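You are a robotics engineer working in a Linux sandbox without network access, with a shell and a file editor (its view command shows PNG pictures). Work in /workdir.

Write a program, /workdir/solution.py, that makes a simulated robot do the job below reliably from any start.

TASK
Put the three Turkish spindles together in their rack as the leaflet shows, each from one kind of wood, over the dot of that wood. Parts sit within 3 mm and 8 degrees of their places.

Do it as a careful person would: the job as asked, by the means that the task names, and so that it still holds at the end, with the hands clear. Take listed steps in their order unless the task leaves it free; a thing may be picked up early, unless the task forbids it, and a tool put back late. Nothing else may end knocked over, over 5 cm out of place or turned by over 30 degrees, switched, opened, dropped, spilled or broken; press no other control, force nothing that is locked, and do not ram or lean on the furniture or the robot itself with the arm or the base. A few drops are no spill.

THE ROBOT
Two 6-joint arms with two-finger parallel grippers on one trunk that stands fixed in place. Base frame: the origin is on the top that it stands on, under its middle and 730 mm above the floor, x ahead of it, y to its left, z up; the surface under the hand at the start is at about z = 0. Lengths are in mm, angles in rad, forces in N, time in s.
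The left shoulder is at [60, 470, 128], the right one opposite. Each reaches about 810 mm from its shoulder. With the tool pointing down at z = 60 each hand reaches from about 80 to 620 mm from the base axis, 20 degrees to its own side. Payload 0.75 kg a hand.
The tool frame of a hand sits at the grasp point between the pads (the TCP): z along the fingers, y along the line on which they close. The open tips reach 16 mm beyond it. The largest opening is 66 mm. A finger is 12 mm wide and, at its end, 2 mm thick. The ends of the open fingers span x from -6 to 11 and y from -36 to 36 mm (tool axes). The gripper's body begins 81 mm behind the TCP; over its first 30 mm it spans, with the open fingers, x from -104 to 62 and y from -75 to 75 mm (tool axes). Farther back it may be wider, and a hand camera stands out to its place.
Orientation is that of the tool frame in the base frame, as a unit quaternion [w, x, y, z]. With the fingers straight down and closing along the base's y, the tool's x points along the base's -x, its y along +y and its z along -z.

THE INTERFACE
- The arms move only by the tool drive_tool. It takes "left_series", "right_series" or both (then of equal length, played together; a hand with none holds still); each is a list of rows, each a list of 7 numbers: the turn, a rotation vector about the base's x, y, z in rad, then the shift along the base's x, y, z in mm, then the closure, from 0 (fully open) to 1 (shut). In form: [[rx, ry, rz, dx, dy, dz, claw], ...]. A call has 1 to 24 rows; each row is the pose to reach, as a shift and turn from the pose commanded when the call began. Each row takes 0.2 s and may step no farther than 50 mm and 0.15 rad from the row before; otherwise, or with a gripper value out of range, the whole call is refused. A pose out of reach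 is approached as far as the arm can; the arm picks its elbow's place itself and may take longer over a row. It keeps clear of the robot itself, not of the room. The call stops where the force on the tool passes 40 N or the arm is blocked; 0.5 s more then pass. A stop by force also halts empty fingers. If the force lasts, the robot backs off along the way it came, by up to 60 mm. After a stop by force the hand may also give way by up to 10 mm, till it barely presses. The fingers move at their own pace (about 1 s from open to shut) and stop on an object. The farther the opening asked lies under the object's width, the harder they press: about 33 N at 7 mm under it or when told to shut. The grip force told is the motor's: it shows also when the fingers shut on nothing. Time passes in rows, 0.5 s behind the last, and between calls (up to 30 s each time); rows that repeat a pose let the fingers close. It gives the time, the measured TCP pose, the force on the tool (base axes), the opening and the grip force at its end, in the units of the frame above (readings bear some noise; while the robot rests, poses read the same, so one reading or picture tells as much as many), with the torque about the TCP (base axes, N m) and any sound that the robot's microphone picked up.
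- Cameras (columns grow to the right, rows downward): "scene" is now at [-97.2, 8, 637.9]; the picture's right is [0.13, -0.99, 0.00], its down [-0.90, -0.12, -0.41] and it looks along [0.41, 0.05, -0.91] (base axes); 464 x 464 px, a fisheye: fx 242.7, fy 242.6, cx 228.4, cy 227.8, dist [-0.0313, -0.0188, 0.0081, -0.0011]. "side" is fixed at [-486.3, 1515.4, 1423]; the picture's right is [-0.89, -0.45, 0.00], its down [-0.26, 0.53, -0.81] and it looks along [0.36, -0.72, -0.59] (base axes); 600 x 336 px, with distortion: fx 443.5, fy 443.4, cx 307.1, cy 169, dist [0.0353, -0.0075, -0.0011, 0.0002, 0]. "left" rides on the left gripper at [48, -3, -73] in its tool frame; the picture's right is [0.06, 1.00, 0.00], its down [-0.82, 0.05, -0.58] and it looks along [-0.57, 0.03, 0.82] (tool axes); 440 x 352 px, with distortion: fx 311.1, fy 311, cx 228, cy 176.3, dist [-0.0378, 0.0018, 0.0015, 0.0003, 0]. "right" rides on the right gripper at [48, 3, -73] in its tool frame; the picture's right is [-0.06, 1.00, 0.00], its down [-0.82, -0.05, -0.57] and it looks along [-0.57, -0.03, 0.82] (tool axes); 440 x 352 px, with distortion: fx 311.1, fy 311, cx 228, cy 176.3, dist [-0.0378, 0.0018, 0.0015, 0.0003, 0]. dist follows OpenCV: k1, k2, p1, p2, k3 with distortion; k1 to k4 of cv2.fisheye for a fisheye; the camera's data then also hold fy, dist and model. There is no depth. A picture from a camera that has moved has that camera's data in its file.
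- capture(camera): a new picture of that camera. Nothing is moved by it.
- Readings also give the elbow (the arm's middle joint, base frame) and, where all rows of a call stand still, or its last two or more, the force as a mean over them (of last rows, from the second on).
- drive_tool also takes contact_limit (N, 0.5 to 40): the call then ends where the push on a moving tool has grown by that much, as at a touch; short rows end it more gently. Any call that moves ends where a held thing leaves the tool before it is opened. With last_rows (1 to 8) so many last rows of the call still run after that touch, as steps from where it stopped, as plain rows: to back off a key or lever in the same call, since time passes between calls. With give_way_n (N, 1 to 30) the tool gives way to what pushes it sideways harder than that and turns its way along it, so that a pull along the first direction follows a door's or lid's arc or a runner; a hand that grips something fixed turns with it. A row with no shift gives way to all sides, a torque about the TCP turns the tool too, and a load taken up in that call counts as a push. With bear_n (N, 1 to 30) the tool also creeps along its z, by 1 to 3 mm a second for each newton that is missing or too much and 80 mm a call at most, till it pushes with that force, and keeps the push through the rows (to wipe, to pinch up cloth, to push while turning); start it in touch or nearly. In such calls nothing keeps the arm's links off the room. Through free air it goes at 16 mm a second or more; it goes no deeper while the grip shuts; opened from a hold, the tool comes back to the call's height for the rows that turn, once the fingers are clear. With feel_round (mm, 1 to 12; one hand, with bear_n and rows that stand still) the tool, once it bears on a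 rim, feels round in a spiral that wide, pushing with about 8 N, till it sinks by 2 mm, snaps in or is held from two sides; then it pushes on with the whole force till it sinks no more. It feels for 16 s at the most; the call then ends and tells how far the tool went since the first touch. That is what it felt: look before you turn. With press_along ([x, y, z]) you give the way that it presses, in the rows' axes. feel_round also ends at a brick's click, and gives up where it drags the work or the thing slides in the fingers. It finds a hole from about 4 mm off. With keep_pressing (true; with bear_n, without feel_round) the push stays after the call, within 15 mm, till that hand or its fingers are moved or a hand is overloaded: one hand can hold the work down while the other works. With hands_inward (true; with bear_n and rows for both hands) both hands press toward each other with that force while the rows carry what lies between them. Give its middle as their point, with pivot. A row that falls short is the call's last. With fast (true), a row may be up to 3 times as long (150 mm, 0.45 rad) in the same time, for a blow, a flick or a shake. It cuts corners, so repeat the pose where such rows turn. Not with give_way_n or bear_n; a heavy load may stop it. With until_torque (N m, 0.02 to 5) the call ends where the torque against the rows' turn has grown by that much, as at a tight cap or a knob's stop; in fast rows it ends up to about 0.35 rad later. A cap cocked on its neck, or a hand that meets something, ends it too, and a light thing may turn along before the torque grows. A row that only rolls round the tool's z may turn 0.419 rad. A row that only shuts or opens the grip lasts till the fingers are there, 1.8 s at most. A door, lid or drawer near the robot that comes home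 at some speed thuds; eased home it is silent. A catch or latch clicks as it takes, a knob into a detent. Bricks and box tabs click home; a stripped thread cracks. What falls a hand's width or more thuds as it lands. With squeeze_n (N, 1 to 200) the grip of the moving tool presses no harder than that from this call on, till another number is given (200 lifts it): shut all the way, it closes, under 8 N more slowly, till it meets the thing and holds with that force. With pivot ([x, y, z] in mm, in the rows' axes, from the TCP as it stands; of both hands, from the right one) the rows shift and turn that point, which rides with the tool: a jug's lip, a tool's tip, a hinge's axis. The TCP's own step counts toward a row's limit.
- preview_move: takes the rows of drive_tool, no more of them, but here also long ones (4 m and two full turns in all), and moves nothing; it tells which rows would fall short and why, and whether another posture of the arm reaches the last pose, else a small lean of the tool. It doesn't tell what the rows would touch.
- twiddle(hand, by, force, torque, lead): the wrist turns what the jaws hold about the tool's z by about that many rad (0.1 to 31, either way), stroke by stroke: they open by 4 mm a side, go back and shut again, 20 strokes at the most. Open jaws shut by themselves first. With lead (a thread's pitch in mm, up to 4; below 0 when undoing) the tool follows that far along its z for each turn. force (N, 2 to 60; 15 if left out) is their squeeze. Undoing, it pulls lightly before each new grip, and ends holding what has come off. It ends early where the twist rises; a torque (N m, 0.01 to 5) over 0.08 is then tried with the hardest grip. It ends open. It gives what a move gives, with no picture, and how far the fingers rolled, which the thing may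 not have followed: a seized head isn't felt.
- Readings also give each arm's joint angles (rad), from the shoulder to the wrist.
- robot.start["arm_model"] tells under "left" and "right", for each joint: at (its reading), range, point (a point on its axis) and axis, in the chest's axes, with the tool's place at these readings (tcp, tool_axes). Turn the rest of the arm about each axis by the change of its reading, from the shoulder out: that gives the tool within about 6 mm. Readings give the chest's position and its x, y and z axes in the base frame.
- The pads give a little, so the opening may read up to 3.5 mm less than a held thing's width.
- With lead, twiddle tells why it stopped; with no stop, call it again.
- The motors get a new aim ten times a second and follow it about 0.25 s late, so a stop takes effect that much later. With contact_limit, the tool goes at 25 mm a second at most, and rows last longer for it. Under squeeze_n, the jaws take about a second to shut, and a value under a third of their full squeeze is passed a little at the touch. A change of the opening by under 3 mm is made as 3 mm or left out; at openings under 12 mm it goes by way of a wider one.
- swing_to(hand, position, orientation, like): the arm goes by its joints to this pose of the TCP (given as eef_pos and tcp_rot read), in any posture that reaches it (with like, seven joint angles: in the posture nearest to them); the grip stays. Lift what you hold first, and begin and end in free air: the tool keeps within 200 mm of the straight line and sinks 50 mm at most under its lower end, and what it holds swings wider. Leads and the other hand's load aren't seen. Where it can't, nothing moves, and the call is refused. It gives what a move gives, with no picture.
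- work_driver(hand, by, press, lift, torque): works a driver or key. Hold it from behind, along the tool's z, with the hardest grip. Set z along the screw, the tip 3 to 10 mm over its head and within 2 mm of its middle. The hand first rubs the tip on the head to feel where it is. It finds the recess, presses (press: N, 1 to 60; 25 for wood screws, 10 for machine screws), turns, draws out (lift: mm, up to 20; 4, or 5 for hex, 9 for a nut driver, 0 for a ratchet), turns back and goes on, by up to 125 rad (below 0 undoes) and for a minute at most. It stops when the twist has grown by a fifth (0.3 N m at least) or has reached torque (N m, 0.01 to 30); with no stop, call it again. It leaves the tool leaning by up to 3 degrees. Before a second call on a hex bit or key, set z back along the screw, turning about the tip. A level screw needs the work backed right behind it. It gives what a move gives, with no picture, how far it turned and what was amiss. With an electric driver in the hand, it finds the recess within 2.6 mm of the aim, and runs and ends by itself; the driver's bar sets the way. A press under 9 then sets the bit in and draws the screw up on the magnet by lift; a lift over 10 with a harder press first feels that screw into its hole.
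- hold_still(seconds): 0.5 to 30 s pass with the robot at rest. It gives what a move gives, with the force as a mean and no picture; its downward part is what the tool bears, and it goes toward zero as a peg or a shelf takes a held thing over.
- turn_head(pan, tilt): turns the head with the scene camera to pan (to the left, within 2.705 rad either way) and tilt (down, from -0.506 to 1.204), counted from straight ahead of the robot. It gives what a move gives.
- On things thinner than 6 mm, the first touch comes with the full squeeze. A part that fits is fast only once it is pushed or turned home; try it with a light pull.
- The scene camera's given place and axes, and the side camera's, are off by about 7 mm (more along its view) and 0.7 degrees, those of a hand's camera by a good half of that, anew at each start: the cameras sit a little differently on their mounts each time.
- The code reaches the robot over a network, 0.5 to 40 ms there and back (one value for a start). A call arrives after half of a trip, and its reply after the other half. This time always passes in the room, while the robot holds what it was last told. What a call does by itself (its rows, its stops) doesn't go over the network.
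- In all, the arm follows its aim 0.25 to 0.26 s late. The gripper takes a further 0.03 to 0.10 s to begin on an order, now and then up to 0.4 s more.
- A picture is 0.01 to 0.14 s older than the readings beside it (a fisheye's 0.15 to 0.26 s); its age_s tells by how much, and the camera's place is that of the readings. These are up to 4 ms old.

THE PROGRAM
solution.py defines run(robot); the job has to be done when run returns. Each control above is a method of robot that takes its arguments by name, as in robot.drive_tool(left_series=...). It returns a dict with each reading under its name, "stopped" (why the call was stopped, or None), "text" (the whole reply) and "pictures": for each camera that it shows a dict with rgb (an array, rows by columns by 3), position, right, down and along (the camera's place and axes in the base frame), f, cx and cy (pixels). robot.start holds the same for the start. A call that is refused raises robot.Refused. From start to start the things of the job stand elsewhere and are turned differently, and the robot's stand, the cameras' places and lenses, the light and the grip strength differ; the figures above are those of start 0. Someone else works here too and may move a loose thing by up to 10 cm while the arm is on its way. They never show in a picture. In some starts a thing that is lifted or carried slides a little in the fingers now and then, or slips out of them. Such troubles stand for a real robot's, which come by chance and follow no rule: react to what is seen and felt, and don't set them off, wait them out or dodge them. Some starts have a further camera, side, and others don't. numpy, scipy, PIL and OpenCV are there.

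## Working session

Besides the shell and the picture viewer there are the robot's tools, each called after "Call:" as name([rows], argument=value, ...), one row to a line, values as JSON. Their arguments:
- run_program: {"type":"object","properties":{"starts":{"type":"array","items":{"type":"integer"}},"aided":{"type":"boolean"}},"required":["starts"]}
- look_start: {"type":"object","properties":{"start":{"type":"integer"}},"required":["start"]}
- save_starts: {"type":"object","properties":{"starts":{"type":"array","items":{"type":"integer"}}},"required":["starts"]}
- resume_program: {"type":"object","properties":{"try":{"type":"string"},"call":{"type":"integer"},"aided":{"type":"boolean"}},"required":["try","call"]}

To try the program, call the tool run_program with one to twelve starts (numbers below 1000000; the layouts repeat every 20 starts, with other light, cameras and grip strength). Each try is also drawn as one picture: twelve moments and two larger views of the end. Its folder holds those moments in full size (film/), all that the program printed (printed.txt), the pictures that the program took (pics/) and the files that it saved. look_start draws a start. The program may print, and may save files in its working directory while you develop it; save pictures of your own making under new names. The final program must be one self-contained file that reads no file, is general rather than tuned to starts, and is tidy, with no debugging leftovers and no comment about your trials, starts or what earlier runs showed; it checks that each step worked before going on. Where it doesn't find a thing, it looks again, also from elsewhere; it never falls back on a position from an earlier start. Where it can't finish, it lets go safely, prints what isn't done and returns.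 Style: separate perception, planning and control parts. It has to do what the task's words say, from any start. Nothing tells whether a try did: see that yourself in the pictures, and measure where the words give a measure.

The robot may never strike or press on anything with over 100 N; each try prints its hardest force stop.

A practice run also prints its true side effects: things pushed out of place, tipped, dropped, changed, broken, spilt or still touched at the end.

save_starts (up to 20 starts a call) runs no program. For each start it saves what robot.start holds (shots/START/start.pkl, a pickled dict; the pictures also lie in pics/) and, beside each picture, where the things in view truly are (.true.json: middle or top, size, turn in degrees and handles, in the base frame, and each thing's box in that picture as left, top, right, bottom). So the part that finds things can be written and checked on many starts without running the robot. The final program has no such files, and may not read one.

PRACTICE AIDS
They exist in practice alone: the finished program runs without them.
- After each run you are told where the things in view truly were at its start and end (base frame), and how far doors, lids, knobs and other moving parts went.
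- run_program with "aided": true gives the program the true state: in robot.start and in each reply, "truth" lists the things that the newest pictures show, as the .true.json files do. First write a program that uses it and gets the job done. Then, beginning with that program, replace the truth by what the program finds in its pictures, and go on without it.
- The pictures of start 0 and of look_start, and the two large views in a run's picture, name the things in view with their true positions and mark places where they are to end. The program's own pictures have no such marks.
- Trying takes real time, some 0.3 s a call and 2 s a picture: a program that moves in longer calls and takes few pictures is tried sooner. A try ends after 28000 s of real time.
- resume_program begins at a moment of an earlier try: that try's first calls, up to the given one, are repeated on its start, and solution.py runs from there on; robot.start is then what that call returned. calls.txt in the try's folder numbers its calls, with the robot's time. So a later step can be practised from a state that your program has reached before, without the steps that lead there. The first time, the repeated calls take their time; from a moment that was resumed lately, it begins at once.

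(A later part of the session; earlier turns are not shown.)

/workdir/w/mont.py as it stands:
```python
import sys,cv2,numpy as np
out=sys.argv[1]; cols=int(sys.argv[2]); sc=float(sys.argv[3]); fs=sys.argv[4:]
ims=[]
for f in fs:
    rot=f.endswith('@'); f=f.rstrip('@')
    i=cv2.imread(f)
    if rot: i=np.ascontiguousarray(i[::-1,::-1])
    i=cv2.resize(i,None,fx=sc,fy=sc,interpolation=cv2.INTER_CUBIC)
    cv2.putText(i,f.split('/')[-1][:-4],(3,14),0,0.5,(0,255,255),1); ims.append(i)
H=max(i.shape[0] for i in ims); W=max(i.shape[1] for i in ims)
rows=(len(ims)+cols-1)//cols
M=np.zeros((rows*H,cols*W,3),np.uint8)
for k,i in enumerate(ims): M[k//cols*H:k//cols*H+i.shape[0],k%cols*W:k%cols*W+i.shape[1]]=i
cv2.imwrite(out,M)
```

```bash
cd /workdir && grep -n "^class \|^def \|    def " solution.py | sed -n 1,260p
```

```text
18:class Trouble(Exception):
26:def frame(rotation=None, position=None):
35:def shift(x=0.0, y=0.0, z=0.0):
39:def rot_x(angle):
44:def rot_y(angle):
49:def rot_z(angle):
54:def inverse(pose):
58:def apply(pose, points):
62:def twist(vector):
66:def untwist(pose):
70:def adjoint(pose):
79:def unit(vectors):
83:def gap(a, b):
89:def blend(a, b, share):
93:def heading(pose):
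97:def level(pose):
115:def shoulder(side):
119:def link_poses(side, q):
130:def tool_pose(side, q):
134:def tool_jacobian(side, q):
143:def joint_solutions(side, pose):
161:def camera_mount(side):
174:class Shape:
181:    def __init__(self):
189:    def line(self, start, end, normal_a, normal_b, step):
197:    def outline(self, corners, normal, step):
201:    def ring(self, centre, radius, facing, count=16):
208:    def loft(self, sections, step=None):
214:        def outward(normals, points):
235:    def box(self, x, y, z, step=None):
239:    def lathe(self, points):
251:    def edges(self, eye):
269:    def planes(self):
275:    def hides(self, eye, points):
285:    def distance(self, points):
303:def rack_shape():
323:def bar_core():
327:def thick_shape():
341:def thin_shape():
353:def shaft_shape():
363:def block_shape():
370:def board_shape():
377:def stand_shape():
389:def trunk_shape():
401:def finger_shape(opening):
414:def finger_silhouettes(opening):
435:class Picture:
438:    def __init__(self, data, camera):
452:    def project(self, points):
467:    def shows(self, points):
475:    def mask_out(self, polygons):
482:    def tones_at(self, points):
488:    def edges_near(self, pixels, normals, reach):
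490:        def probe(image, offsets, aside=0.0, mode=cv2.INTER_LINEAR):
507:    def edge_distances(self):
525:def in_sight(picture, points, occluders):
537:class Outline:
540:    def __init__(self, picture, shape, pose, occluders):
554:    def agreement(self, twists, blur, count):
570:class Fit:
581:    def evidence(self):
585:    def beats(self, support, amount):
590:def refine(picture, shape, guess, spread, occluders, step, blurs):
615:def match(picture, shape, guess, spread, occluders, trials=3000):
648:def sweep(picture, shape, guesses, occluders, keep):
672:class Belief:
675:    def __init__(self):
679:    def add(self, node, covariance):
686:    def fade(self, node, keep, covariance):
692:    def update(self, node, camera, fit):
707:    def _nudge(self, change):
712:def doubt(turns, shifts, about=np.eye(4)):
718:class Node:
721:    def __init__(self, belief, parent, local, covariance):
725:    def pose(self, relative_to=None):
729:    def jacobian(self, relative_to=None):
740:    def local_jacobian(self):
743:    def nudge(self, change):
747:class Joints(Node):
750:    def __init__(self, belief, base, side):
755:    def local_jacobian(self):
758:    def nudge(self, change):
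763:class Hand:
766:    def __init__(self, belief, side):
775:    def moved_to(self, readings):
783:    def postures(self, pose):
788:    def posture_near(self, pose, near):
791:    def links(self, readings):
798:class Body(Node):
801:    def __init__(self, belief, kind):
806:    def __str__(self):
809:    def suits(self, votes):
813:    def put(self, parent, local, covariance):
817:    def turn(self, turned):
824:    def level_doubt(self, slide, spin, rise=0.0, tilt=0.0):
829:class Part(Body):
832:    def __init__(self, belief, kind, wood):
837:    def __str__(self):
840:    def suits(self, votes):
843:    def rest_doubts(self):
848:    def grip_doubt(self, slide, pivot):
877:def wood_votes(tones):
893:class Sighting:
901:class Scene:
904:    def __init__(self):
916:    def bodies(self):
920:    def spindle(self, wood):
924:    def cradle(self, wood):
930:    def racked(self, wood):
934:    def seat(self, part):
940:    def assume_seated(self, part):
943:    def floor_at(self, position, margin=0.0):
951:    def sunk(self, part):
956:    def lose(self, part):
963:    def occluders(self, picture, but=None):
967:    def expected(self, picture, body):
974:    def votes_at(self, picture, points, but=None):
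979:    def contrast(self, picture, sighting):
998:    def read_dots(self, picture):
1006:    def fit(self, picture, node, shape, extra=0.0, turned=np.eye(4)):
1015:    def observe(self, picture, body, *doubts, turns=(), least=0.55, credit=0.98):
1038:    def calibrate(self, picture, hand):
1046:    def take_in_hand(self, hand, part, across):
1058:    def grounded(self, picture, shape, pose):
1066:    def search(self, picture, kind, guesses):
1083:    def locate(self, picture, body, sighting):
1087:    def search_furniture(self, picture, body):
1102:    def places_in_view(self, picture, on_rack=False):
1113:    def missing(self, kind):
1116:    def identify(self, picture, kind, pose):
1122:    def may_lie(self, kind):
1127:    def sightings(self, picture, thorough):
1139:    def search_parts(self, picture, thorough):
1160:    def confirm(self, picture, part, parent, local, covariance, *doubts, **demands):
1168:    def search_seats(self, picture):
1176:    def search_blocks(self, picture):
1194:    def search_standing(self, picture, block):
1210:def box_spheres(x, y, z):
1236:class Grasp:
1247:    def opening(self):
1251:    def rolled(self):
1254:    def as_held(self, part):
1261:class Reach:
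1269:class Pick:
1278:def bar_grasp(half, along, depth, tilt, lean=0, rolled=False):
1290:def shaft_grasp(tilt, beyond, along=KNOB_MIDDLE):
1299:def final_grasps(kind):
1309:def relay_grasps(kind):
1326:def symmetries(kind):
1332:def misfit(kind, pose, goal, extent=1.0):
1341:def circle(pose, direction, radius):
1349:def posture_cost(q):
1360:class Planner:
1363:    def __init__(self, scene):
1366:    def obstacles(self, *but):
1371:    def room_to_walls(self, y):
1375:    def room(self, spheres, obstacles):
1386:    def clearance(self, hand, q, opening, obstacles, load=None):
1402:    def reach(self, hand, grasp, pose, turns, obstacles, offsets=()):
1425:    def pick_reach(self, hand, part, pose, grasp, obstacles):
1432:    def seat_pose(self, part):
1435:    def way_in(self, part):
1441:    def off_line(self, part):
1447:    def way_out(self, part):
1455:    def seat_reach(self, hand, part, grasp):
1463:    def seatings(self, part):
1473:    def best_pick(self, part, pose, options, relay):
1483:    def pick(self, part, relayed, setbacks):
1490:        def shaken(options):
1509:    def spots(self, part):
1522:    def drop_off(self, hand, part, grasp):
1549:    def hover(self, hand, tool, near, load=None):
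1567:    def route(self, hand, goal, load=None):
1571:        def margins(q):
1580:        def shortfall(postures, worst):
1593:        def raised(q, lift, stretch=0.0):
1611:    def viewpoints(self, hand, points, distance, but, earlier):
1641:class Arm:
1644:    def __init__(self, robot, hand):
1655:    def q(self):
1658:    def pose(self):
1661:    def _read(self, reply):
1669:    def _lag(self, q, directions):
1677:    def _drive(self, commands):
1697:    def swing(self, goal):
1709:    def _swing_leg(self, goal):
1728:    def glide(self, *targets, pace=8.0, free=True):
1754:    def settle(self, target, point=FINGERTIP, tolerance=0.3):
1762:    def relax(self):
1766:    def grip(self, opening):
1772:    def picture(self, masked=True):
1796:class Job:
1797:    def __init__(self, robot):
1809:    def travel(self, arm, posture):
1816:    def park(self, arm):
1823:    def view(self, points, distance, eyes, but=None, arms=None):
1842:    def overview(self, *furniture):
1859:    def get_ready(self):
1867:    def study_rack(self, arm):
1875:    def find_rack_again(self):
1881:    def search(self, near=None):
1885:        def grid(xs, far):
1902:    def scan(self, aims, near, eyes, thorough):
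1919:    def look(self, arm):
1933:    def feel_load(self, arm):
1940:    def follow(self, part, picture, turns=()):
1948:    def look_at_seat(self, arm):
1955:    def inspect(self, part):
1971:    def come_to(self, arm, tool, posture):
1977:    def withdraw(self, arm):
1983:    def retreat(self, arm, offset):
1989:    def pick(self, part):
2001:        def tool(off):
2026:    def let_go(self, arm):
2034:    def put_down(self, arm):
2039:        def tool(height):
2052:    def put_in(self, arm):
2061:        def tool(before):
2077:    def line_up(self, arm, tool):
2092:    def slide_home(self, arm, tool):
2111:    def press(self, arm, tool):
2120:    def work_round(self, arm, tool, radius):
2127:    def is_seated(self, part):
2131:    def next_of(self, wood):
2138:    def next_part(self):
2142:    def advance(self, part):
2159:    def attempt(self, step, *arguments):
2161:        def works(action, *values):
2177:    def clock(self):
2180:    def assemble(self):
2186:    def check_again(self):
2193:    def finish(self):
2205:def run(robot):
```

```bash
cd /workdir && sed -n 860,1208p solution.py; sed -n 2125,2210p solution.py
```

```text
PART_KINDS = ('thick arm', 'thin arm', 'shaft')
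WOOD_TONES = np.array([(0.17, 0.31, 4.4), (0.62, 0.31, 4.6), (-0.04, 0.23, 5.15)])
WOOD_SCATTER = np.array([(0.06, 0.2, 0.45), (0.12, 0.2, 0.45), (0.05, 0.2, 0.4)])
TONE_SCALE = np.array([0.1, 0.1, 0.25])
FAINT, PLAIN = 0.7, 2.7
RESTING = {'thick arm': [shift(z=z) @ rot_x(roll) for z, roll in
                         ((10, 0), (11, math.pi / 2), (14, 0.55), (14, -0.55))],
           'thin arm': [shift(z=z) @ rot_x(roll) for z, roll in
                        ((7, 0), (8, math.pi / 2), (7.5, 0.55), (7.5, -0.55))],
           'shaft': [shift(z=5.5) @ rot_y(way * (math.pi / 2 - 0.06)) for way in (1, -1)]}
SEAT_PLAY = {'thick arm': doubt((0.003, 0.003, 0.006), (0.35, 0.25, 0.15)),
             'thin arm': doubt((0.01, 0.012, 0.015), (1.2, 0.4, 0.25)),
             'shaft': doubt((0.012, 0.012, 0), (0.3, 0.3, 0.7))}
THREADED_DOUBTS = {'thin arm': [doubt((0.01, 0.02, 0.03), (far, 0.4, 0.3)) for far in (2, 8)],
                   'shaft': [doubt((0.012, 0.012, 0), (0.3, 0.3, far)) for far in (3, 12)]}


def wood_votes(tones):
    """The log likelihood of each wood for a row of tones, above 0 where it fits them.

    Glare pales red and yellow together, so only the red beyond the yellow's share counts.
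    Print, which flickers along the row, is no wood.
    """
    if len(tones) < 3:
        return np.zeros(len(WOODS))
    if len(tones) > 7 and np.percentile(abs(np.diff(tones[:, 2])), 70) > 0.23:
        return np.full(len(WOODS), -5.0)
    red, yellow, brightness = np.median(tones, axis=0)
    misses = ((red - 0.6 * yellow, yellow, brightness) - WOOD_TONES) / WOOD_SCATTER
    return 5 - 0.5 * np.minimum((misses ** 2).sum(1), 25)


@dataclass
class Sighting:
    """A fit of one kind of thing, from a guess of its pose in the world."""
    kind: str
    guess: np.ndarray
    covariance: np.ndarray
    fit: Fit


class Scene:
    """All that is known of the hands and the things, and the ways to learn more from a picture."""

    def __init__(self):
        self.belief = Belief()
        self.world = Node(self.belief, None, np.eye(4), np.zeros((6, 6)))
        self.hands = {side: Hand(self.belief, side) for side in MIRROR}
        self.rack, self.board, self.stand = (Body(self.belief, kind)
                                             for kind in ('rack', 'board', 'stand'))
        self.parts = [Part(self.belief, kind, wood) for wood in WOODS for kind in PART_KINDS]
        self.blocks = [Body(self.belief, 'block') for _ in WOODS]
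        self.scout = Body(self.belief, 'block')
        self.dot_votes = np.zeros((len(CRADLES), len(WOODS)))
        self.decoys = []

    def bodies(self):
        every = (self.rack, self.board, self.stand, *self.parts, *self.blocks)
        return [body for body in every if body.located]

    def spindle(self, wood):
        """The parts of one wood, in the order in which they are put together."""
        return [part for part in self.parts if part.wood == wood]

    def cradle(self, wood):
        """The y, in the rack's frame, of the cradle over the dot of a wood."""
        order = max(itertools.permutations(range(len(WOODS))),
                    key=lambda order: sum(votes[k] for votes, k in zip(self.dot_votes, order)))
        return CRADLES[order.index(WOODS.index(wood))]

    def racked(self, wood):
        """The parts of one wood that have been put into the rack."""
        return [part for part in self.spindle(wood) if part.located and part.parent is self.rack]

    def seat(self, part):
        """A part's place in the rack's frame."""
        middle = shift(0, self.cradle(part.wood), PLATE_TOP + THICK_HALF[2])
        return {'thick arm': middle @ rot_z(math.pi / 2), 'thin arm': middle,
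                'shaft': middle @ shift(z=THICK_HALF[2] - SHAFT_SEAT)}[part.kind]

    def assume_seated(self, part):
        part.put(self.rack, self.seat(part), SEAT_PLAY[part.kind])

    def floor_at(self, position, margin=0.0):
        """The height of the rack's foot, the board or the table, a margin in from their rims."""
        for body, half, top in ((self.rack, FOOT_HALF, BOARD_TOP + FOOT_TOP),
                                (self.board, BOARD_HALF, BOARD_TOP)):
            if (abs(apply(inverse(body.pose()), position)[:2]) + margin < half).all():
                return top
        return 0.0

    def sunk(self, part):
        """How deep the estimate has a part in the floor under it."""
        return max(self.floor_at(corner, 3) - corner[2]
                   for corner in apply(part.pose(), part.shape.corners))

    def lose(self, part):
        """Gives up a part's place; what is seen there from now on has to look more like it."""
        part.located = False
        self.decoys.append(part.pose()[:3, 3])
        if part.parent in self.blocks:
            part.parent.located = False

    def occluders(self, picture, but=None):
        return [(body.shape, body.pose(picture.camera)) for body in self.bodies()
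                if body not in (but, self.board)]

    def expected(self, picture, body):
        """How much of a body's edges a picture should show."""
        return Outline(picture, body.shape, body.pose(picture.camera),
                       self.occluders(picture, body)).weights.sum()

    # ----- colours -----

    def votes_at(self, picture, points, but=None):
        """The wood votes for those points, given in the camera's frame, that are in sight."""
        seen = in_sight(picture, points, self.occluders(picture, but))
        return wood_votes(picture.tones_at(points[seen]))

    def contrast(self, picture, sighting):
        """How plainly a sighting of one even wood ends where the part would; 0 if it does not."""
        axis, half = (2, -SHAFT_TIP) if sighting.kind == 'shaft' else (0, THICK_HALF[0])
        height = {'thick arm': THICK_HALF[2], 'thin arm': THIN_HALF[2], 'shaft': 0}[sighting.kind]
        along, pose = np.arange(-half - 22, half + 23, 2), sighting.fit.pose
        up = picture.camera.pose()[2, :3]
        points = pose[:3, 3] + up * height + along[:, None] * pose[:3, axis]
        seen = in_sight(picture, points, self.occluders(picture))
        along, tones = along[seen], picture.tones_at(points[seen])
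        own = tones[(abs(along) > 12) & (abs(along) < half - 8)]
        if len(own) < 12 or wood_votes(own).max() < 0:
            return 0.0
        roughness = np.percentile(np.linalg.norm(np.diff(own, axis=0) / TONE_SCALE, axis=1), 75)
        apart = np.linalg.norm((tones - np.median(own, axis=0)) / TONE_SCALE, axis=1)
        beyond = [apart[way * along > half + 10] for way in (1, -1)]
        ends = [np.median(end) for end in beyond if len(end) > 1]
        least = min(ends, default=0.0)
        return least if roughness < 0.9 and least > (FAINT if len(ends) == 2 else PLAIN) else 0.0

    def read_dots(self, picture):
        ring = np.array([(DOT_X + 5 * math.cos(a), 5 * math.sin(a), FOOT_TOP + 0.5)
                         for a in range(6)])
        for votes, y in zip(self.dot_votes, CRADLES):
            votes += self.votes_at(picture, apply(self.rack.pose(picture.camera), ring + (0, y, 0)))

    # ----- following what is known -----

    def fit(self, picture, node, shape, extra=0.0, turned=np.eye(4)):
        """Fits a shape near where the filter expects it, with extra doubt and a trial turn."""
        jacobian = node.jacobian(picture.camera)
        back = adjoint(inverse(turned))
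        expected = back @ (jacobian @ self.belief.covariance @ jacobian.T + extra) @ back.T
        spread = np.linalg.cholesky(1.5 * expected + doubt(0.002, 0.15))
        return match(picture, shape, node.pose(picture.camera) @ turned, spread,
                     self.occluders(picture, node))

    def observe(self, picture, body, *doubts, turns=(), least=0.55, credit=0.98):
        """Updates a body from a picture, if it shows there.

        Doubts and turns are ways in which it may have moved; their evidence counts by the credit.
        """
        options = [(0.0, np.eye(4), 1.0)]
        options += [(extra, turned, credit) for extra in doubts for turned in (np.eye(4), *turns)]
        results = []
        for extra, turned, share in options:
            fit = self.fit(picture, body, body.shape, extra, turned)
            if (fit and fit.beats(least, 14)
                    and body.suits(self.votes_at(picture, apply(fit.pose, body.shape.core), body))):
                results.append((share * fit.evidence, fit, extra, turned))
        if not results:
            return None
        _, fit, extra, turned = max(results, key=lambda result: result[0])
        self.belief.fade(body, 1.0, extra)
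        body.turn(turned)
        self.belief.update(body, picture.camera, fit)
        if body is self.rack:
            self.read_dots(picture)
        return fit

    def calibrate(self, picture, hand):
        """Learns the camera's place in the hand from the fingers that it shows."""
        fit = self.fit(picture, hand.tool, finger_shape(hand.opening))
        if fit is None or fit.support < 0.72:
            return False
        self.belief.update(hand.tool, hand.camera, fit)
        return True

    def take_in_hand(self, hand, part, across):
        """The pads have squared the part up and centred it."""
        local = part.pose(hand.tool)
        normal = local[:3, :3] @ across
        squaring = twist([*np.cross(normal, (0, np.sign(normal[1]), 0)), 0, 0, 0])
        local = shift(*FINGERTIP) @ squaring @ shift(*-FINGERTIP) @ local
        local[1, 3] = 0
        part.put(hand.tool, local, 0.0)
        self.belief.fade(part, 1.0, part.grip_doubt(1.2, 0.03))

    # ----- searching for what is not -----

    def grounded(self, picture, shape, pose):
        """A guess moved along its line of sight onto the floor, and the step in the floor there."""
        corners = apply(pose, shape.corners)
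        floors = [self.floor_at(corner) for corner in corners]
        rise = np.mean(floors) - corners[:, 2].min()
        ray = pose[:3, 3] - picture.camera.pose()[:3, 3]
        return shift(*ray * rise / ray[2]) @ pose if abs(rise) > 3.5 else pose, np.ptp(floors)

    def search(self, picture, kind, guesses):
        """The places near the guesses where the picture shows a shape, the best first."""
        shape, found = SHAPES[kind], []
        for pose in sweep(picture, shape, guesses, self.occluders(picture), 5):
            rise, tilt = 0.3, 0.003
            if pose[2, 3] > PLATE_TOP:
                rise, tilt = 6, 0.12
            elif kind in PART_KINDS:
                pose, step = self.grounded(picture, shape, pose)
                rise, tilt = 3 + step / 4, 0.01 + step / 100
            self.scout.put(self.world, pose, 0.0)
            covariance = self.scout.level_doubt(5, 0.07, rise, tilt)
            fit = self.fit(picture, self.scout, shape, covariance)
            if fit and np.linalg.norm(fit.step) < 4.5:
                found.append(Sighting(kind, pose, covariance, fit))
        return sorted(found, key=lambda sighting: -sighting.fit.score)

    def locate(self, picture, body, sighting):
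        body.put(self.world, sighting.guess, sighting.covariance)
        self.belief.update(body, picture.camera, sighting.fit)

    def search_furniture(self, picture, body):
        """Looks for the rack, the board or the leaflet stand all over the table."""
        xs = range(420, 661, CELL) if body is self.stand else range(200, 441, CELL)
        height = BOARD_TOP if body is self.rack else 0.0
        guesses = [shift(x, y, height) @ rot_z(math.radians(yaw)) for x in xs
                   for y in range(-240, 241, CELL) for yaw in range(-24, 25, 4)]
        known, body.located = body.located, False
        sightings = self.search(picture, body.kind, guesses)
        body.located = known
        for sighting in sightings:
            if sighting.fit.beats(0.5, 35):
                self.locate(picture, body, sighting)
                return True
        return False

    def places_in_view(self, picture, on_rack=False):
        """Points on the table or on the rack, one for each cell, that a picture shows from near."""
        places = np.array([(x, y, self.floor_at((x, y, 0)))
                           for x in range(-30, 640, CELL) for y in range(-660, 661, CELL)])
        if on_rack:
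            places = apply(self.rack.pose(), [(0, y, PLATE_TOP + z) for z in (0, 10, 20)
                                              for y in range(-150, 151, CELL)])
        seen = apply(inverse(picture.camera.pose()), places)
        inside = (abs(picture.project(seen) - picture.centre) < picture.centre + 20).all(1)
        return places[inside & (np.linalg.norm(seen, axis=1) < 440)]

    def missing(self, kind):
        return [part for part in self.parts if part.kind == kind and not part.located]

    def identify(self, picture, kind, pose):
        """The missing part, if any, whose wood shows at a pose in the camera."""
        votes = self.votes_at(picture, apply(pose, SHAPES[kind].core))
        return next((part for part in self.missing(kind)
                     if votes.max() > 0 and part.wood == WOODS[votes.argmax()]), None)

    def may_lie(self, kind):
        """Whether a missing part of a kind may lie about; a shaft is first sought in its block."""
        return any(kind != 'shaft' or part.parent or all(block.located for block in self.blocks)
                   for part in self.missing(kind))

    def sightings(self, picture, thorough):
        """What may be missing parts lying about; if thorough, also askew or on the rack."""
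        found = []
        for kind in filter(self.may_lie, PART_KINDS):
            restings = RESTING[kind] if thorough else RESTING[kind][:2]
            for on_rack in {False, thorough}:
                guesses = [shift(*place) @ rot_z(math.radians(yaw)) @ resting
                           for place in self.places_in_view(picture, on_rack)
                           for resting in restings for yaw in range(0, 180, 10)]
                found += self.search(picture, kind, guesses)
        return sorted(found, key=lambda sighting: -sighting.fit.score)

    def search_parts(self, picture, thorough):
        """Locates the missing parts that a picture shows plainly; if thorough, also faint ones."""
        self.search_seats(picture)
        self.search_blocks(picture)
        taken = [(body.shape, body.pose(picture.camera))
                 for body in (*self.parts, *self.blocks) if body.located]
        for sighting in self.sightings(picture, thorough):
            shape, fit, place = SHAPES[sighting.kind], sighting.fit, sighting.guess[:3, 3]
            behind = 2 * apply(fit.pose, shape.core)
            if not fit.beats(0.63, 35) or in_sight(picture, behind, taken).mean() < 0.7:
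                continue
            taken.append((shape, fit.pose))
            part = self.identify(picture, sighting.kind, fit.pose)
            contrast = self.contrast(picture, sighting)
            suspect = any(np.linalg.norm(place - decoy) < 40 for decoy in self.decoys)
            plain = (fit.beats(0.68, 45) and contrast > PLAIN
                     and self.floor_at(place, -15) <= BOARD_TOP)
            if part and contrast and (plain or thorough) and (fit.support > 0.73 or not suspect):
                self.locate(picture, part, sighting)
                part.inspected = False

    def confirm(self, picture, part, parent, local, covariance, *doubts, **demands):
        """Locates a missing part at a pose if the picture bears that out."""
        last, part.inspected = (part.parent, part.local), False
        part.put(parent, local, covariance)
        if not self.observe(picture, part, *doubts, **demands):
            (part.parent, part.local), part.located = last, False
        return part.located

    def search_seats(self, picture):
        """A part that was lost near its seat may be in it."""
        for part in self.parts:
            seat = self.seat(part)
            if not part.located and part.parent and gap(part.pose(self.rack), seat)[0] < 160:
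                self.confirm(picture, part, self.rack, seat, SEAT_PLAY[part.kind],
                             *part.rest_doubts(), least=0.72, credit=0.8)

    def search_blocks(self, picture):
        """Locates the blocks in a picture; a faint one counts only with a shaft standing in it."""
        for block in self.blocks:
            if block.located and not any(part.located and part.parent is block
                                         for part in self.parts):
                self.search_standing(picture, block)
        if all(block.located for block in self.blocks):
            return
        guesses = [shift(*place) @ rot_z(heading(self.board.pose()))
                   for place in self.places_in_view(picture)]
        for sighting in self.search(picture, 'block', guesses):
            block = next((block for block in self.blocks if not block.located), None)
            if block and sighting.fit.beats(0.65, 24) and all(
                    gap(sighting.fit.pose, other.pose(picture.camera))[0] > 25
                    for other in self.blocks if other.located):
                self.locate(picture, block, sighting)
                block.located = self.search_standing(picture, block) or sighting.fit.beats(0.72, 35)

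    def search_standing(self, picture, block):
        """Tells whether a missing shaft is found in a block, upright or stuck askew."""
        for height, lean, rise, least in ((0, 0.025, 0.5, 0.62), (18, 0.15, 10, 0.72)):
            standing = shift(z=height - SHAFT_TIP)
            play = doubt((lean, lean, 0), (1, 1, rise), inverse(standing) @ shift(z=2 * height))
            self.scout.put(block, standing, play)
            fit = self.missing('shaft') and self.fit(picture, self.scout, SHAPES['shaft'])
            if shaft := fit and self.identify(picture, 'shaft', fit.pose):
                if self.confirm(picture, shaft, block, standing, play, least=least):
                    return True
        return False

# =============================================================================
# Planning
# =============================================================================
    # ----- the order of work -----

    def is_seated(self, part):
        return (part.parent is self.scene.rack
                and misfit(part.kind, part.pose(), self.planner.seat_pose(part), 0.4) < 2.2)

    def next_of(self, wood):
        """The part to deal with next in one spindle; the last one put in vouches for the others."""
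        parts, racked = self.scene.spindle(wood), self.scene.racked(wood)
        if racked and not (racked[-1].inspected and self.is_seated(racked[-1])):
            return racked[-1]
        return next(iter(parts[parts.index(racked[-1]) + 1:] if racked else parts), None)

    def next_part(self):
        woods = (wood for wood in WOODS if self.seconds_spent[wood] < SECONDS_PER_SPINDLE)
        return next(filter(None, map(self.next_of, woods)), None)

    def advance(self, part):
        """Takes the next step toward having a part in its seat."""
        arm = next((arm for arm in self.arms.values() if arm.load), None)
        held = arm is not None and arm.load is part
        if not self.rack_known:
            self.find_rack_again()
        elif held and arm.tries > 0:
            self.put_in(arm)
        elif held or arm and part.located and part.inspected:
            self.put_down(arm)
        elif not part.located:
            self.search(None if part.parent is None else part.pose()[:3, 3])
        elif not part.inspected:
            self.inspect(part)
        else:
            self.pick(part)

    def attempt(self, step, *arguments):
        """Takes a step and tells whether it worked; after a trouble, the hands draw back."""
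        def works(action, *values):
            try:
                action(*values)
            except (Trouble, self.robot.Refused, np.linalg.LinAlgError) as trouble:
                print(f'Note: {trouble}.')
                return False
            return True

        if works(step, *arguments):
            return True
        for arm in self.arms.values():
            if arm.load:
                works(self.feel_load, arm)
            works(self.withdraw, arm)
        return False

    def clock(self):
        return max(arm.time for arm in self.arms.values())

    def assemble(self):
        while part := self.next_part():
            wood, began = part.wood, self.clock()
            self.attempt(self.advance, part)
            self.seconds_spent[wood] += max(self.clock() - began, 10)

    def check_again(self):
        """Looks whether later work has left each spindle whole, and takes up what is not done."""
        self.seconds_spent.clear()
        for part in self.scene.parts:
            part.inspected = False
        self.assemble()

    def finish(self):
        """Lays down what is still held, clears the hands and tells what is not done."""
        for arm in self.arms.values():
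            for _ in range(3):
                if arm.load:
                    self.attempt(self.put_down, arm)
            self.attempt(self.park, arm)
        for wood in WOODS:
            if part := self.next_of(wood):
                print(f'Not done: the {wood} spindle, from its {part.kind} on.')


def run(robot):
    job = Job(robot)
    if any(job.attempt(job.get_ready) for _ in range(3)):
        job.assemble()
        job.check_again()
    job.finish()
```

```bash
cd /workdir && P=runs/021_start234/pics; fs=$(ls $P/*.png | awk -F/ '{n=$NF+0; if (n>=45 && n<=125) print}'); python w/mont.py w/m234.png 7 0.55 $fs; echo $fs | wc -w; cat w/build.sh w/main.py; cat w/off.py | head -40
```

```text
27
#!/bin/bash
# usage: build.sh [extra files]  -> solution.py
cd /workdir; cat w/src/*.py > w/core.py; cat w/core.py "$@" > solution.py; python -c "import ast;ast.parse(open('solution.py').read())"
_run = run
_init = Job.__init__
def _i(self, robot): _init(self, robot); JOB[0] = self
Job.__init__ = _i
def run(robot):
    robot = Recorder(robot)
    out = sys.stdout; sys.stdout = open('trace.txt', 'w')
    try:
        if robot.start['time_s'] > 1:
            path = open('/workdir/w/resume.txt').read().strip(); BASE[0] = int(path[-8:-4])
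            job = JOB[0] = load_snapshot(path); job.assemble(); job.check_again(); job.finish()
        else:
            _run(robot)
    except Exception: traceback.print_exc(file=sys.stdout)
    print('END', ncall(), 't=%.0f' % robot.last['time_s'], 'cpu %.0f' % time.process_time(), 'wall %.0f' % (time.time() - T0), {k: round(v) for k, v in WALL.items()})
    sys.stdout.close(); sys.stdout = out
    print(''.join(l for l in open('trace.txt') if not l.startswith('['))[-700:])
    dump()
"""offline: from off import *  -> current core + dev harness names; snap(run, n) loads a snapshot"""
import sys, glob
exec(open('/workdir/w/core.py').read()); VERB = False
exec(open('/workdir/w/dev.py').read().split("VERBOSE = True")[0])
_d = open('/workdir/w/dev.py').read(); exec(_d[_d.index('class _P('):_d.index('_advance =')])
def rundir(run): return glob.glob(f'/workdir/runs/{run}*')[0]
def snap(run, n):
    f = sorted(x for x in glob.glob(rundir(run) + '/s0*.pkl') + glob.glob(rundir(run) + '/s1*.pkl') if int(x[-8:-4]) <= n)[-1]
    JOB[0] = load_snapshot(f); JOB[0].at = int(f[-8:-4]); return JOB[0]
def calls(run):
    L = pickle.load(open(rundir(run) + '/log.pkl', 'rb')); L = [l for l in L if l[0] not in ('start', 'state')]
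    base = min(int(x[-8:-4]) for x in glob.glob(rundir(run) + '/s[0-9]*.pkl')) if L[0][0] != 'swing_to' or L[2][0] != 'turn_head' else 0
    return [None] * (base + 1) + L
class Stop(BaseException): pass
class Fake:
    class Refused(Exception): pass
    def __init__(self, C, i, upto): self.C, self.i, self.upto = C, i, upto
    def __getattr__(self, name):
        def call(**kw):
            if self.i >= min(self.upto, len(self.C) - 1): raise Stop()
            self.i += 1; n, k, r = self.C[self.i]
            if n != name: print('DIVERGED at', self.i, n, name); raise Stop()
            if r is None: raise self.Refused()
            return r
        return call
def replay(run, n):
    """the job just before call n+1"""
    job = snap(run, n); job.robot = Fake(calls(run), job.at, n)
    for a in job.arms.values(): a.robot = job.robot
    try: job.assemble()
    except Stop: pass
    return job
```

View /workdir/w/m234.png

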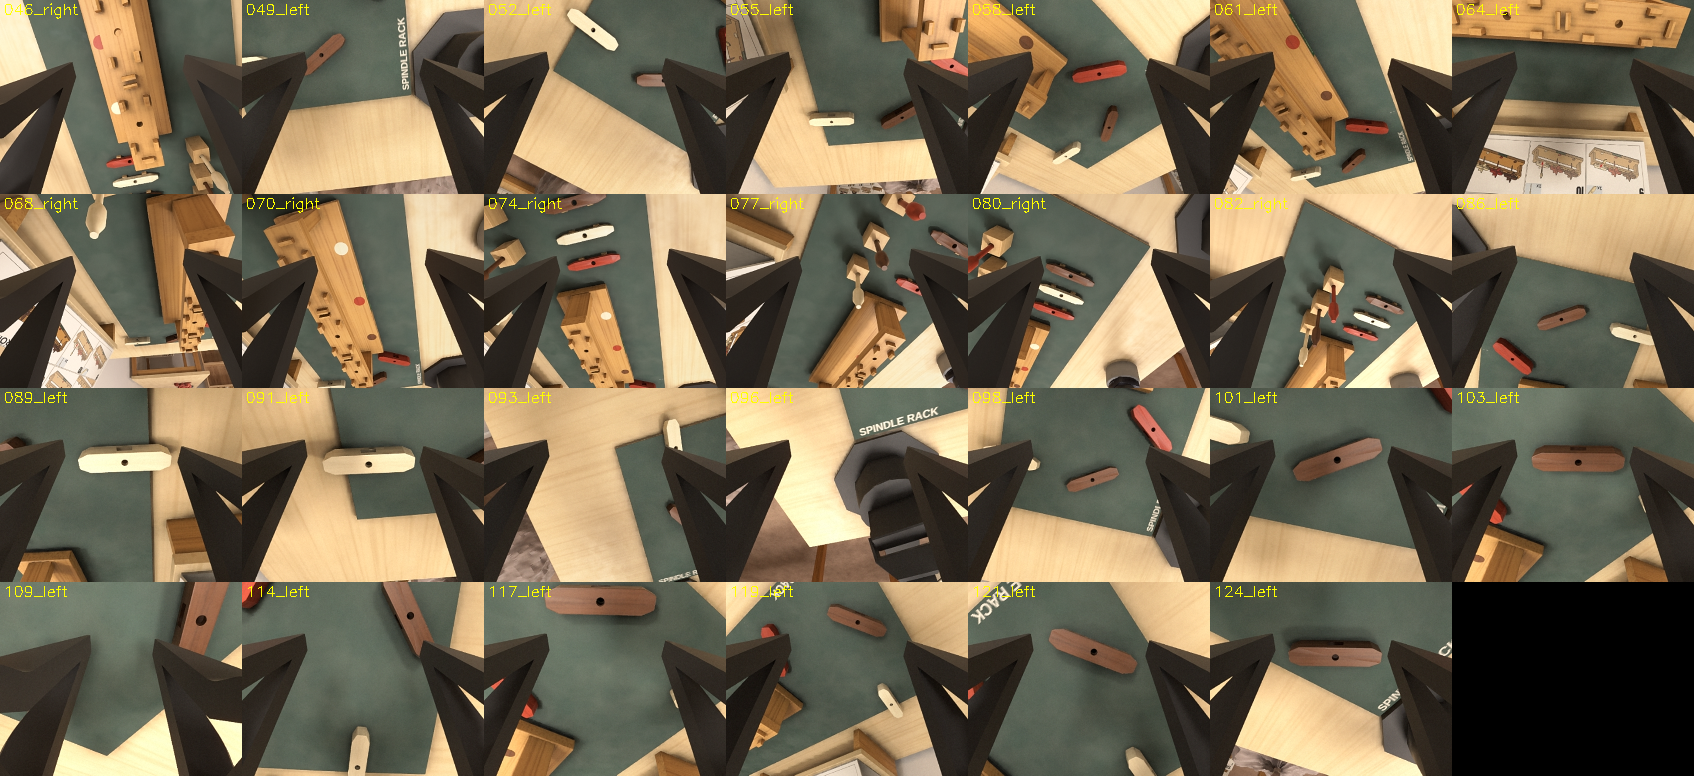

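```bash
cd /workdir && w/build.sh && cmp solution.py w/solution_020.py && echo "src == 020" && w/build.sh w/dev.py w/main.py && wc -l solution.py
```

```text
src == 020
2322 solution.py
```

Call:
run_program(starts=[234], aided=true)

```text
start 234: the program ran to its end; ended at 1068 s after 726 calls; force stops 0; side effects: none; picture: runs/022_start234/film.png
truly, at the start (base frame, mm): walnut thick arm middle [323.0, 414.0, 19.0], turned 33.0 degrees; walnut thin arm middle [275.0, -260.0, 19.0], turned -90.0 degrees; walnut shaft middle [406.0, -214.0, 72.0], turned -90.0 degrees; padauk thick arm middle [244.0, 305.0, 19.0], turned 146.0 degrees; padauk thin arm middle [275.0, -160.0, 19.0], turned -90.0 degrees; padauk shaft middle [404.0, -274.0, 72.0], turned -90.0 degrees; maple thick arm middle [472.0, 410.0, 19.0], turned -4.0 degrees; maple thin arm middle [275.0, -210.0, 19.0], turned -90.0 degrees; maple shaft middle [406.0, -154.0, 72.0], turned -90.0 degrees; spindle rack middle [315.0, 70.0, 68.0], turned -90.0 degrees; spindle rack kit board middle [335.0, 70.0, 27.0], turned -90.0 degrees; spindle rack leaflet middle [621.0, 70.0, 213.0], turned -90.0 degrees
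truly, at the end (base frame, mm): walnut thick arm middle [315.0, 182.0, 125.0], turned -90.0 degrees; walnut thin arm middle [315.0, 182.0, 125.0], turned -90.0 degrees; walnut shaft middle [314.0, 181.0, 106.0], turned -130.0 degrees; padauk thick arm middle [315.0, 70.0, 125.0], turned 90.0 degrees; padauk thin arm middle [315.0, 70.0, 125.0], turned 90.0 degrees; padauk shaft middle [315.0, 70.0, 106.0], turned -164.0 degrees; maple thick arm middle [315.0, -42.0, 125.0], turned -90.0 degrees; maple thin arm middle [315.0, -42.0, 125.0], turned -90.0 degrees; maple shaft middle [314.0, -41.0, 106.0], turned -81.0 degrees; spindle rack middle [315.0, 70.0, 68.0], turned -90.0 degrees
Note: the walnut thin arm is not where it was.
Note: the walnut thick arm has been moved.
Note: the walnut thick arm is not where it was.
END 726 t=1068 cpu 188 wall 1405 {'swing_to': 356, 'turn_head': 1, 'capture': 96, 'drive_tool': 764}
```

```bash
cd /workdir && cp w/solution_020.py solution.py && d=$(ls -d runs/022*) && grep -E "located|Note|END" $d/trace.txt | cut -c1-170 | head -70
```

```text
[4] located rack [299.  75.   9.] up [0. 0. 1.] sup 0.62 n 266 err [-16.4   4.9  -0.5] tilt 0/0
[4] located board [316.  75.  -0.] up [ 0. -0.  1.] sup 0.85 n 132 
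[4] located stand [514.  75.  -0.] up [-0. -0.  1.] sup 0.64 n 159 
[46] located padauk thick arm [231. 307.  18.] up [ 0. -0.  1.] sup 0.77 n 90 err [-12.6   2.4  -1.5] tilt 0/0
[46] located walnut thick arm [311. 417.  17.] up [-0.  0.  1.] sup 0.75 n 71 err [-11.9   3.   -1.7] tilt 0/0
[57] located padauk thin arm [ 264. -160.   17.] up [ 0. -0.  1.] sup 0.74 n 72 err [-11.4  -0.3  -2.4] tilt 0/0
[59] located block [ 393. -215.    9.] up [0. 0. 1.] sup 0.82 n 55 
[59] located maple thin arm [ 263. -209.   16.] up [0. 0. 1.] sup 0.76 n 78 err [-11.7   0.7  -2.7] tilt 0/0
[61] located block [ 394. -155.    9.] up [-0.  0.  1.] sup 0.80 n 33 
[63] located block [ 393. -276.    9.] up [0. 0. 1.] sup 0.83 n 56 
[68] located maple thick arm [464. 405.  11.] up [ 0.02 -0.33  0.94] sup 0.76 n 51 err [-8.5 -5.5 -8.2] tilt 19/0
[100] located walnut thin arm [ 305. -112.   26.] up [-0.3   0.95 -0.02] sup 0.64 n 67 err [ 29.7 148.4   6.7] tilt 18/0
Note: the walnut thin arm is not where it was.
[109] located walnut thin arm [ 263. -259.   15.] up [ 0.   -0.53  0.85] sup 0.64 n 80 err [-12.    0.6  -3.9] tilt 32/0
Note: the walnut thick arm has been moved.
Note: the walnut thick arm is not where it was.
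[133] located walnut thick arm [238. 465.  18.] up [0. 0. 1.] sup 0.83 n 81 err [-11.1   1.   -0.7] tilt 0/0
END 726 t=1068 cpu 188 wall 1405 {'swing_to': 356, 'turn_head': 1, 'capture': 96, 'drive_tool': 764}
```

```bash
cd /workdir && cmp solution.py w/solution_020.py && echo "clean build in place"
```

```text
clean build in place
```

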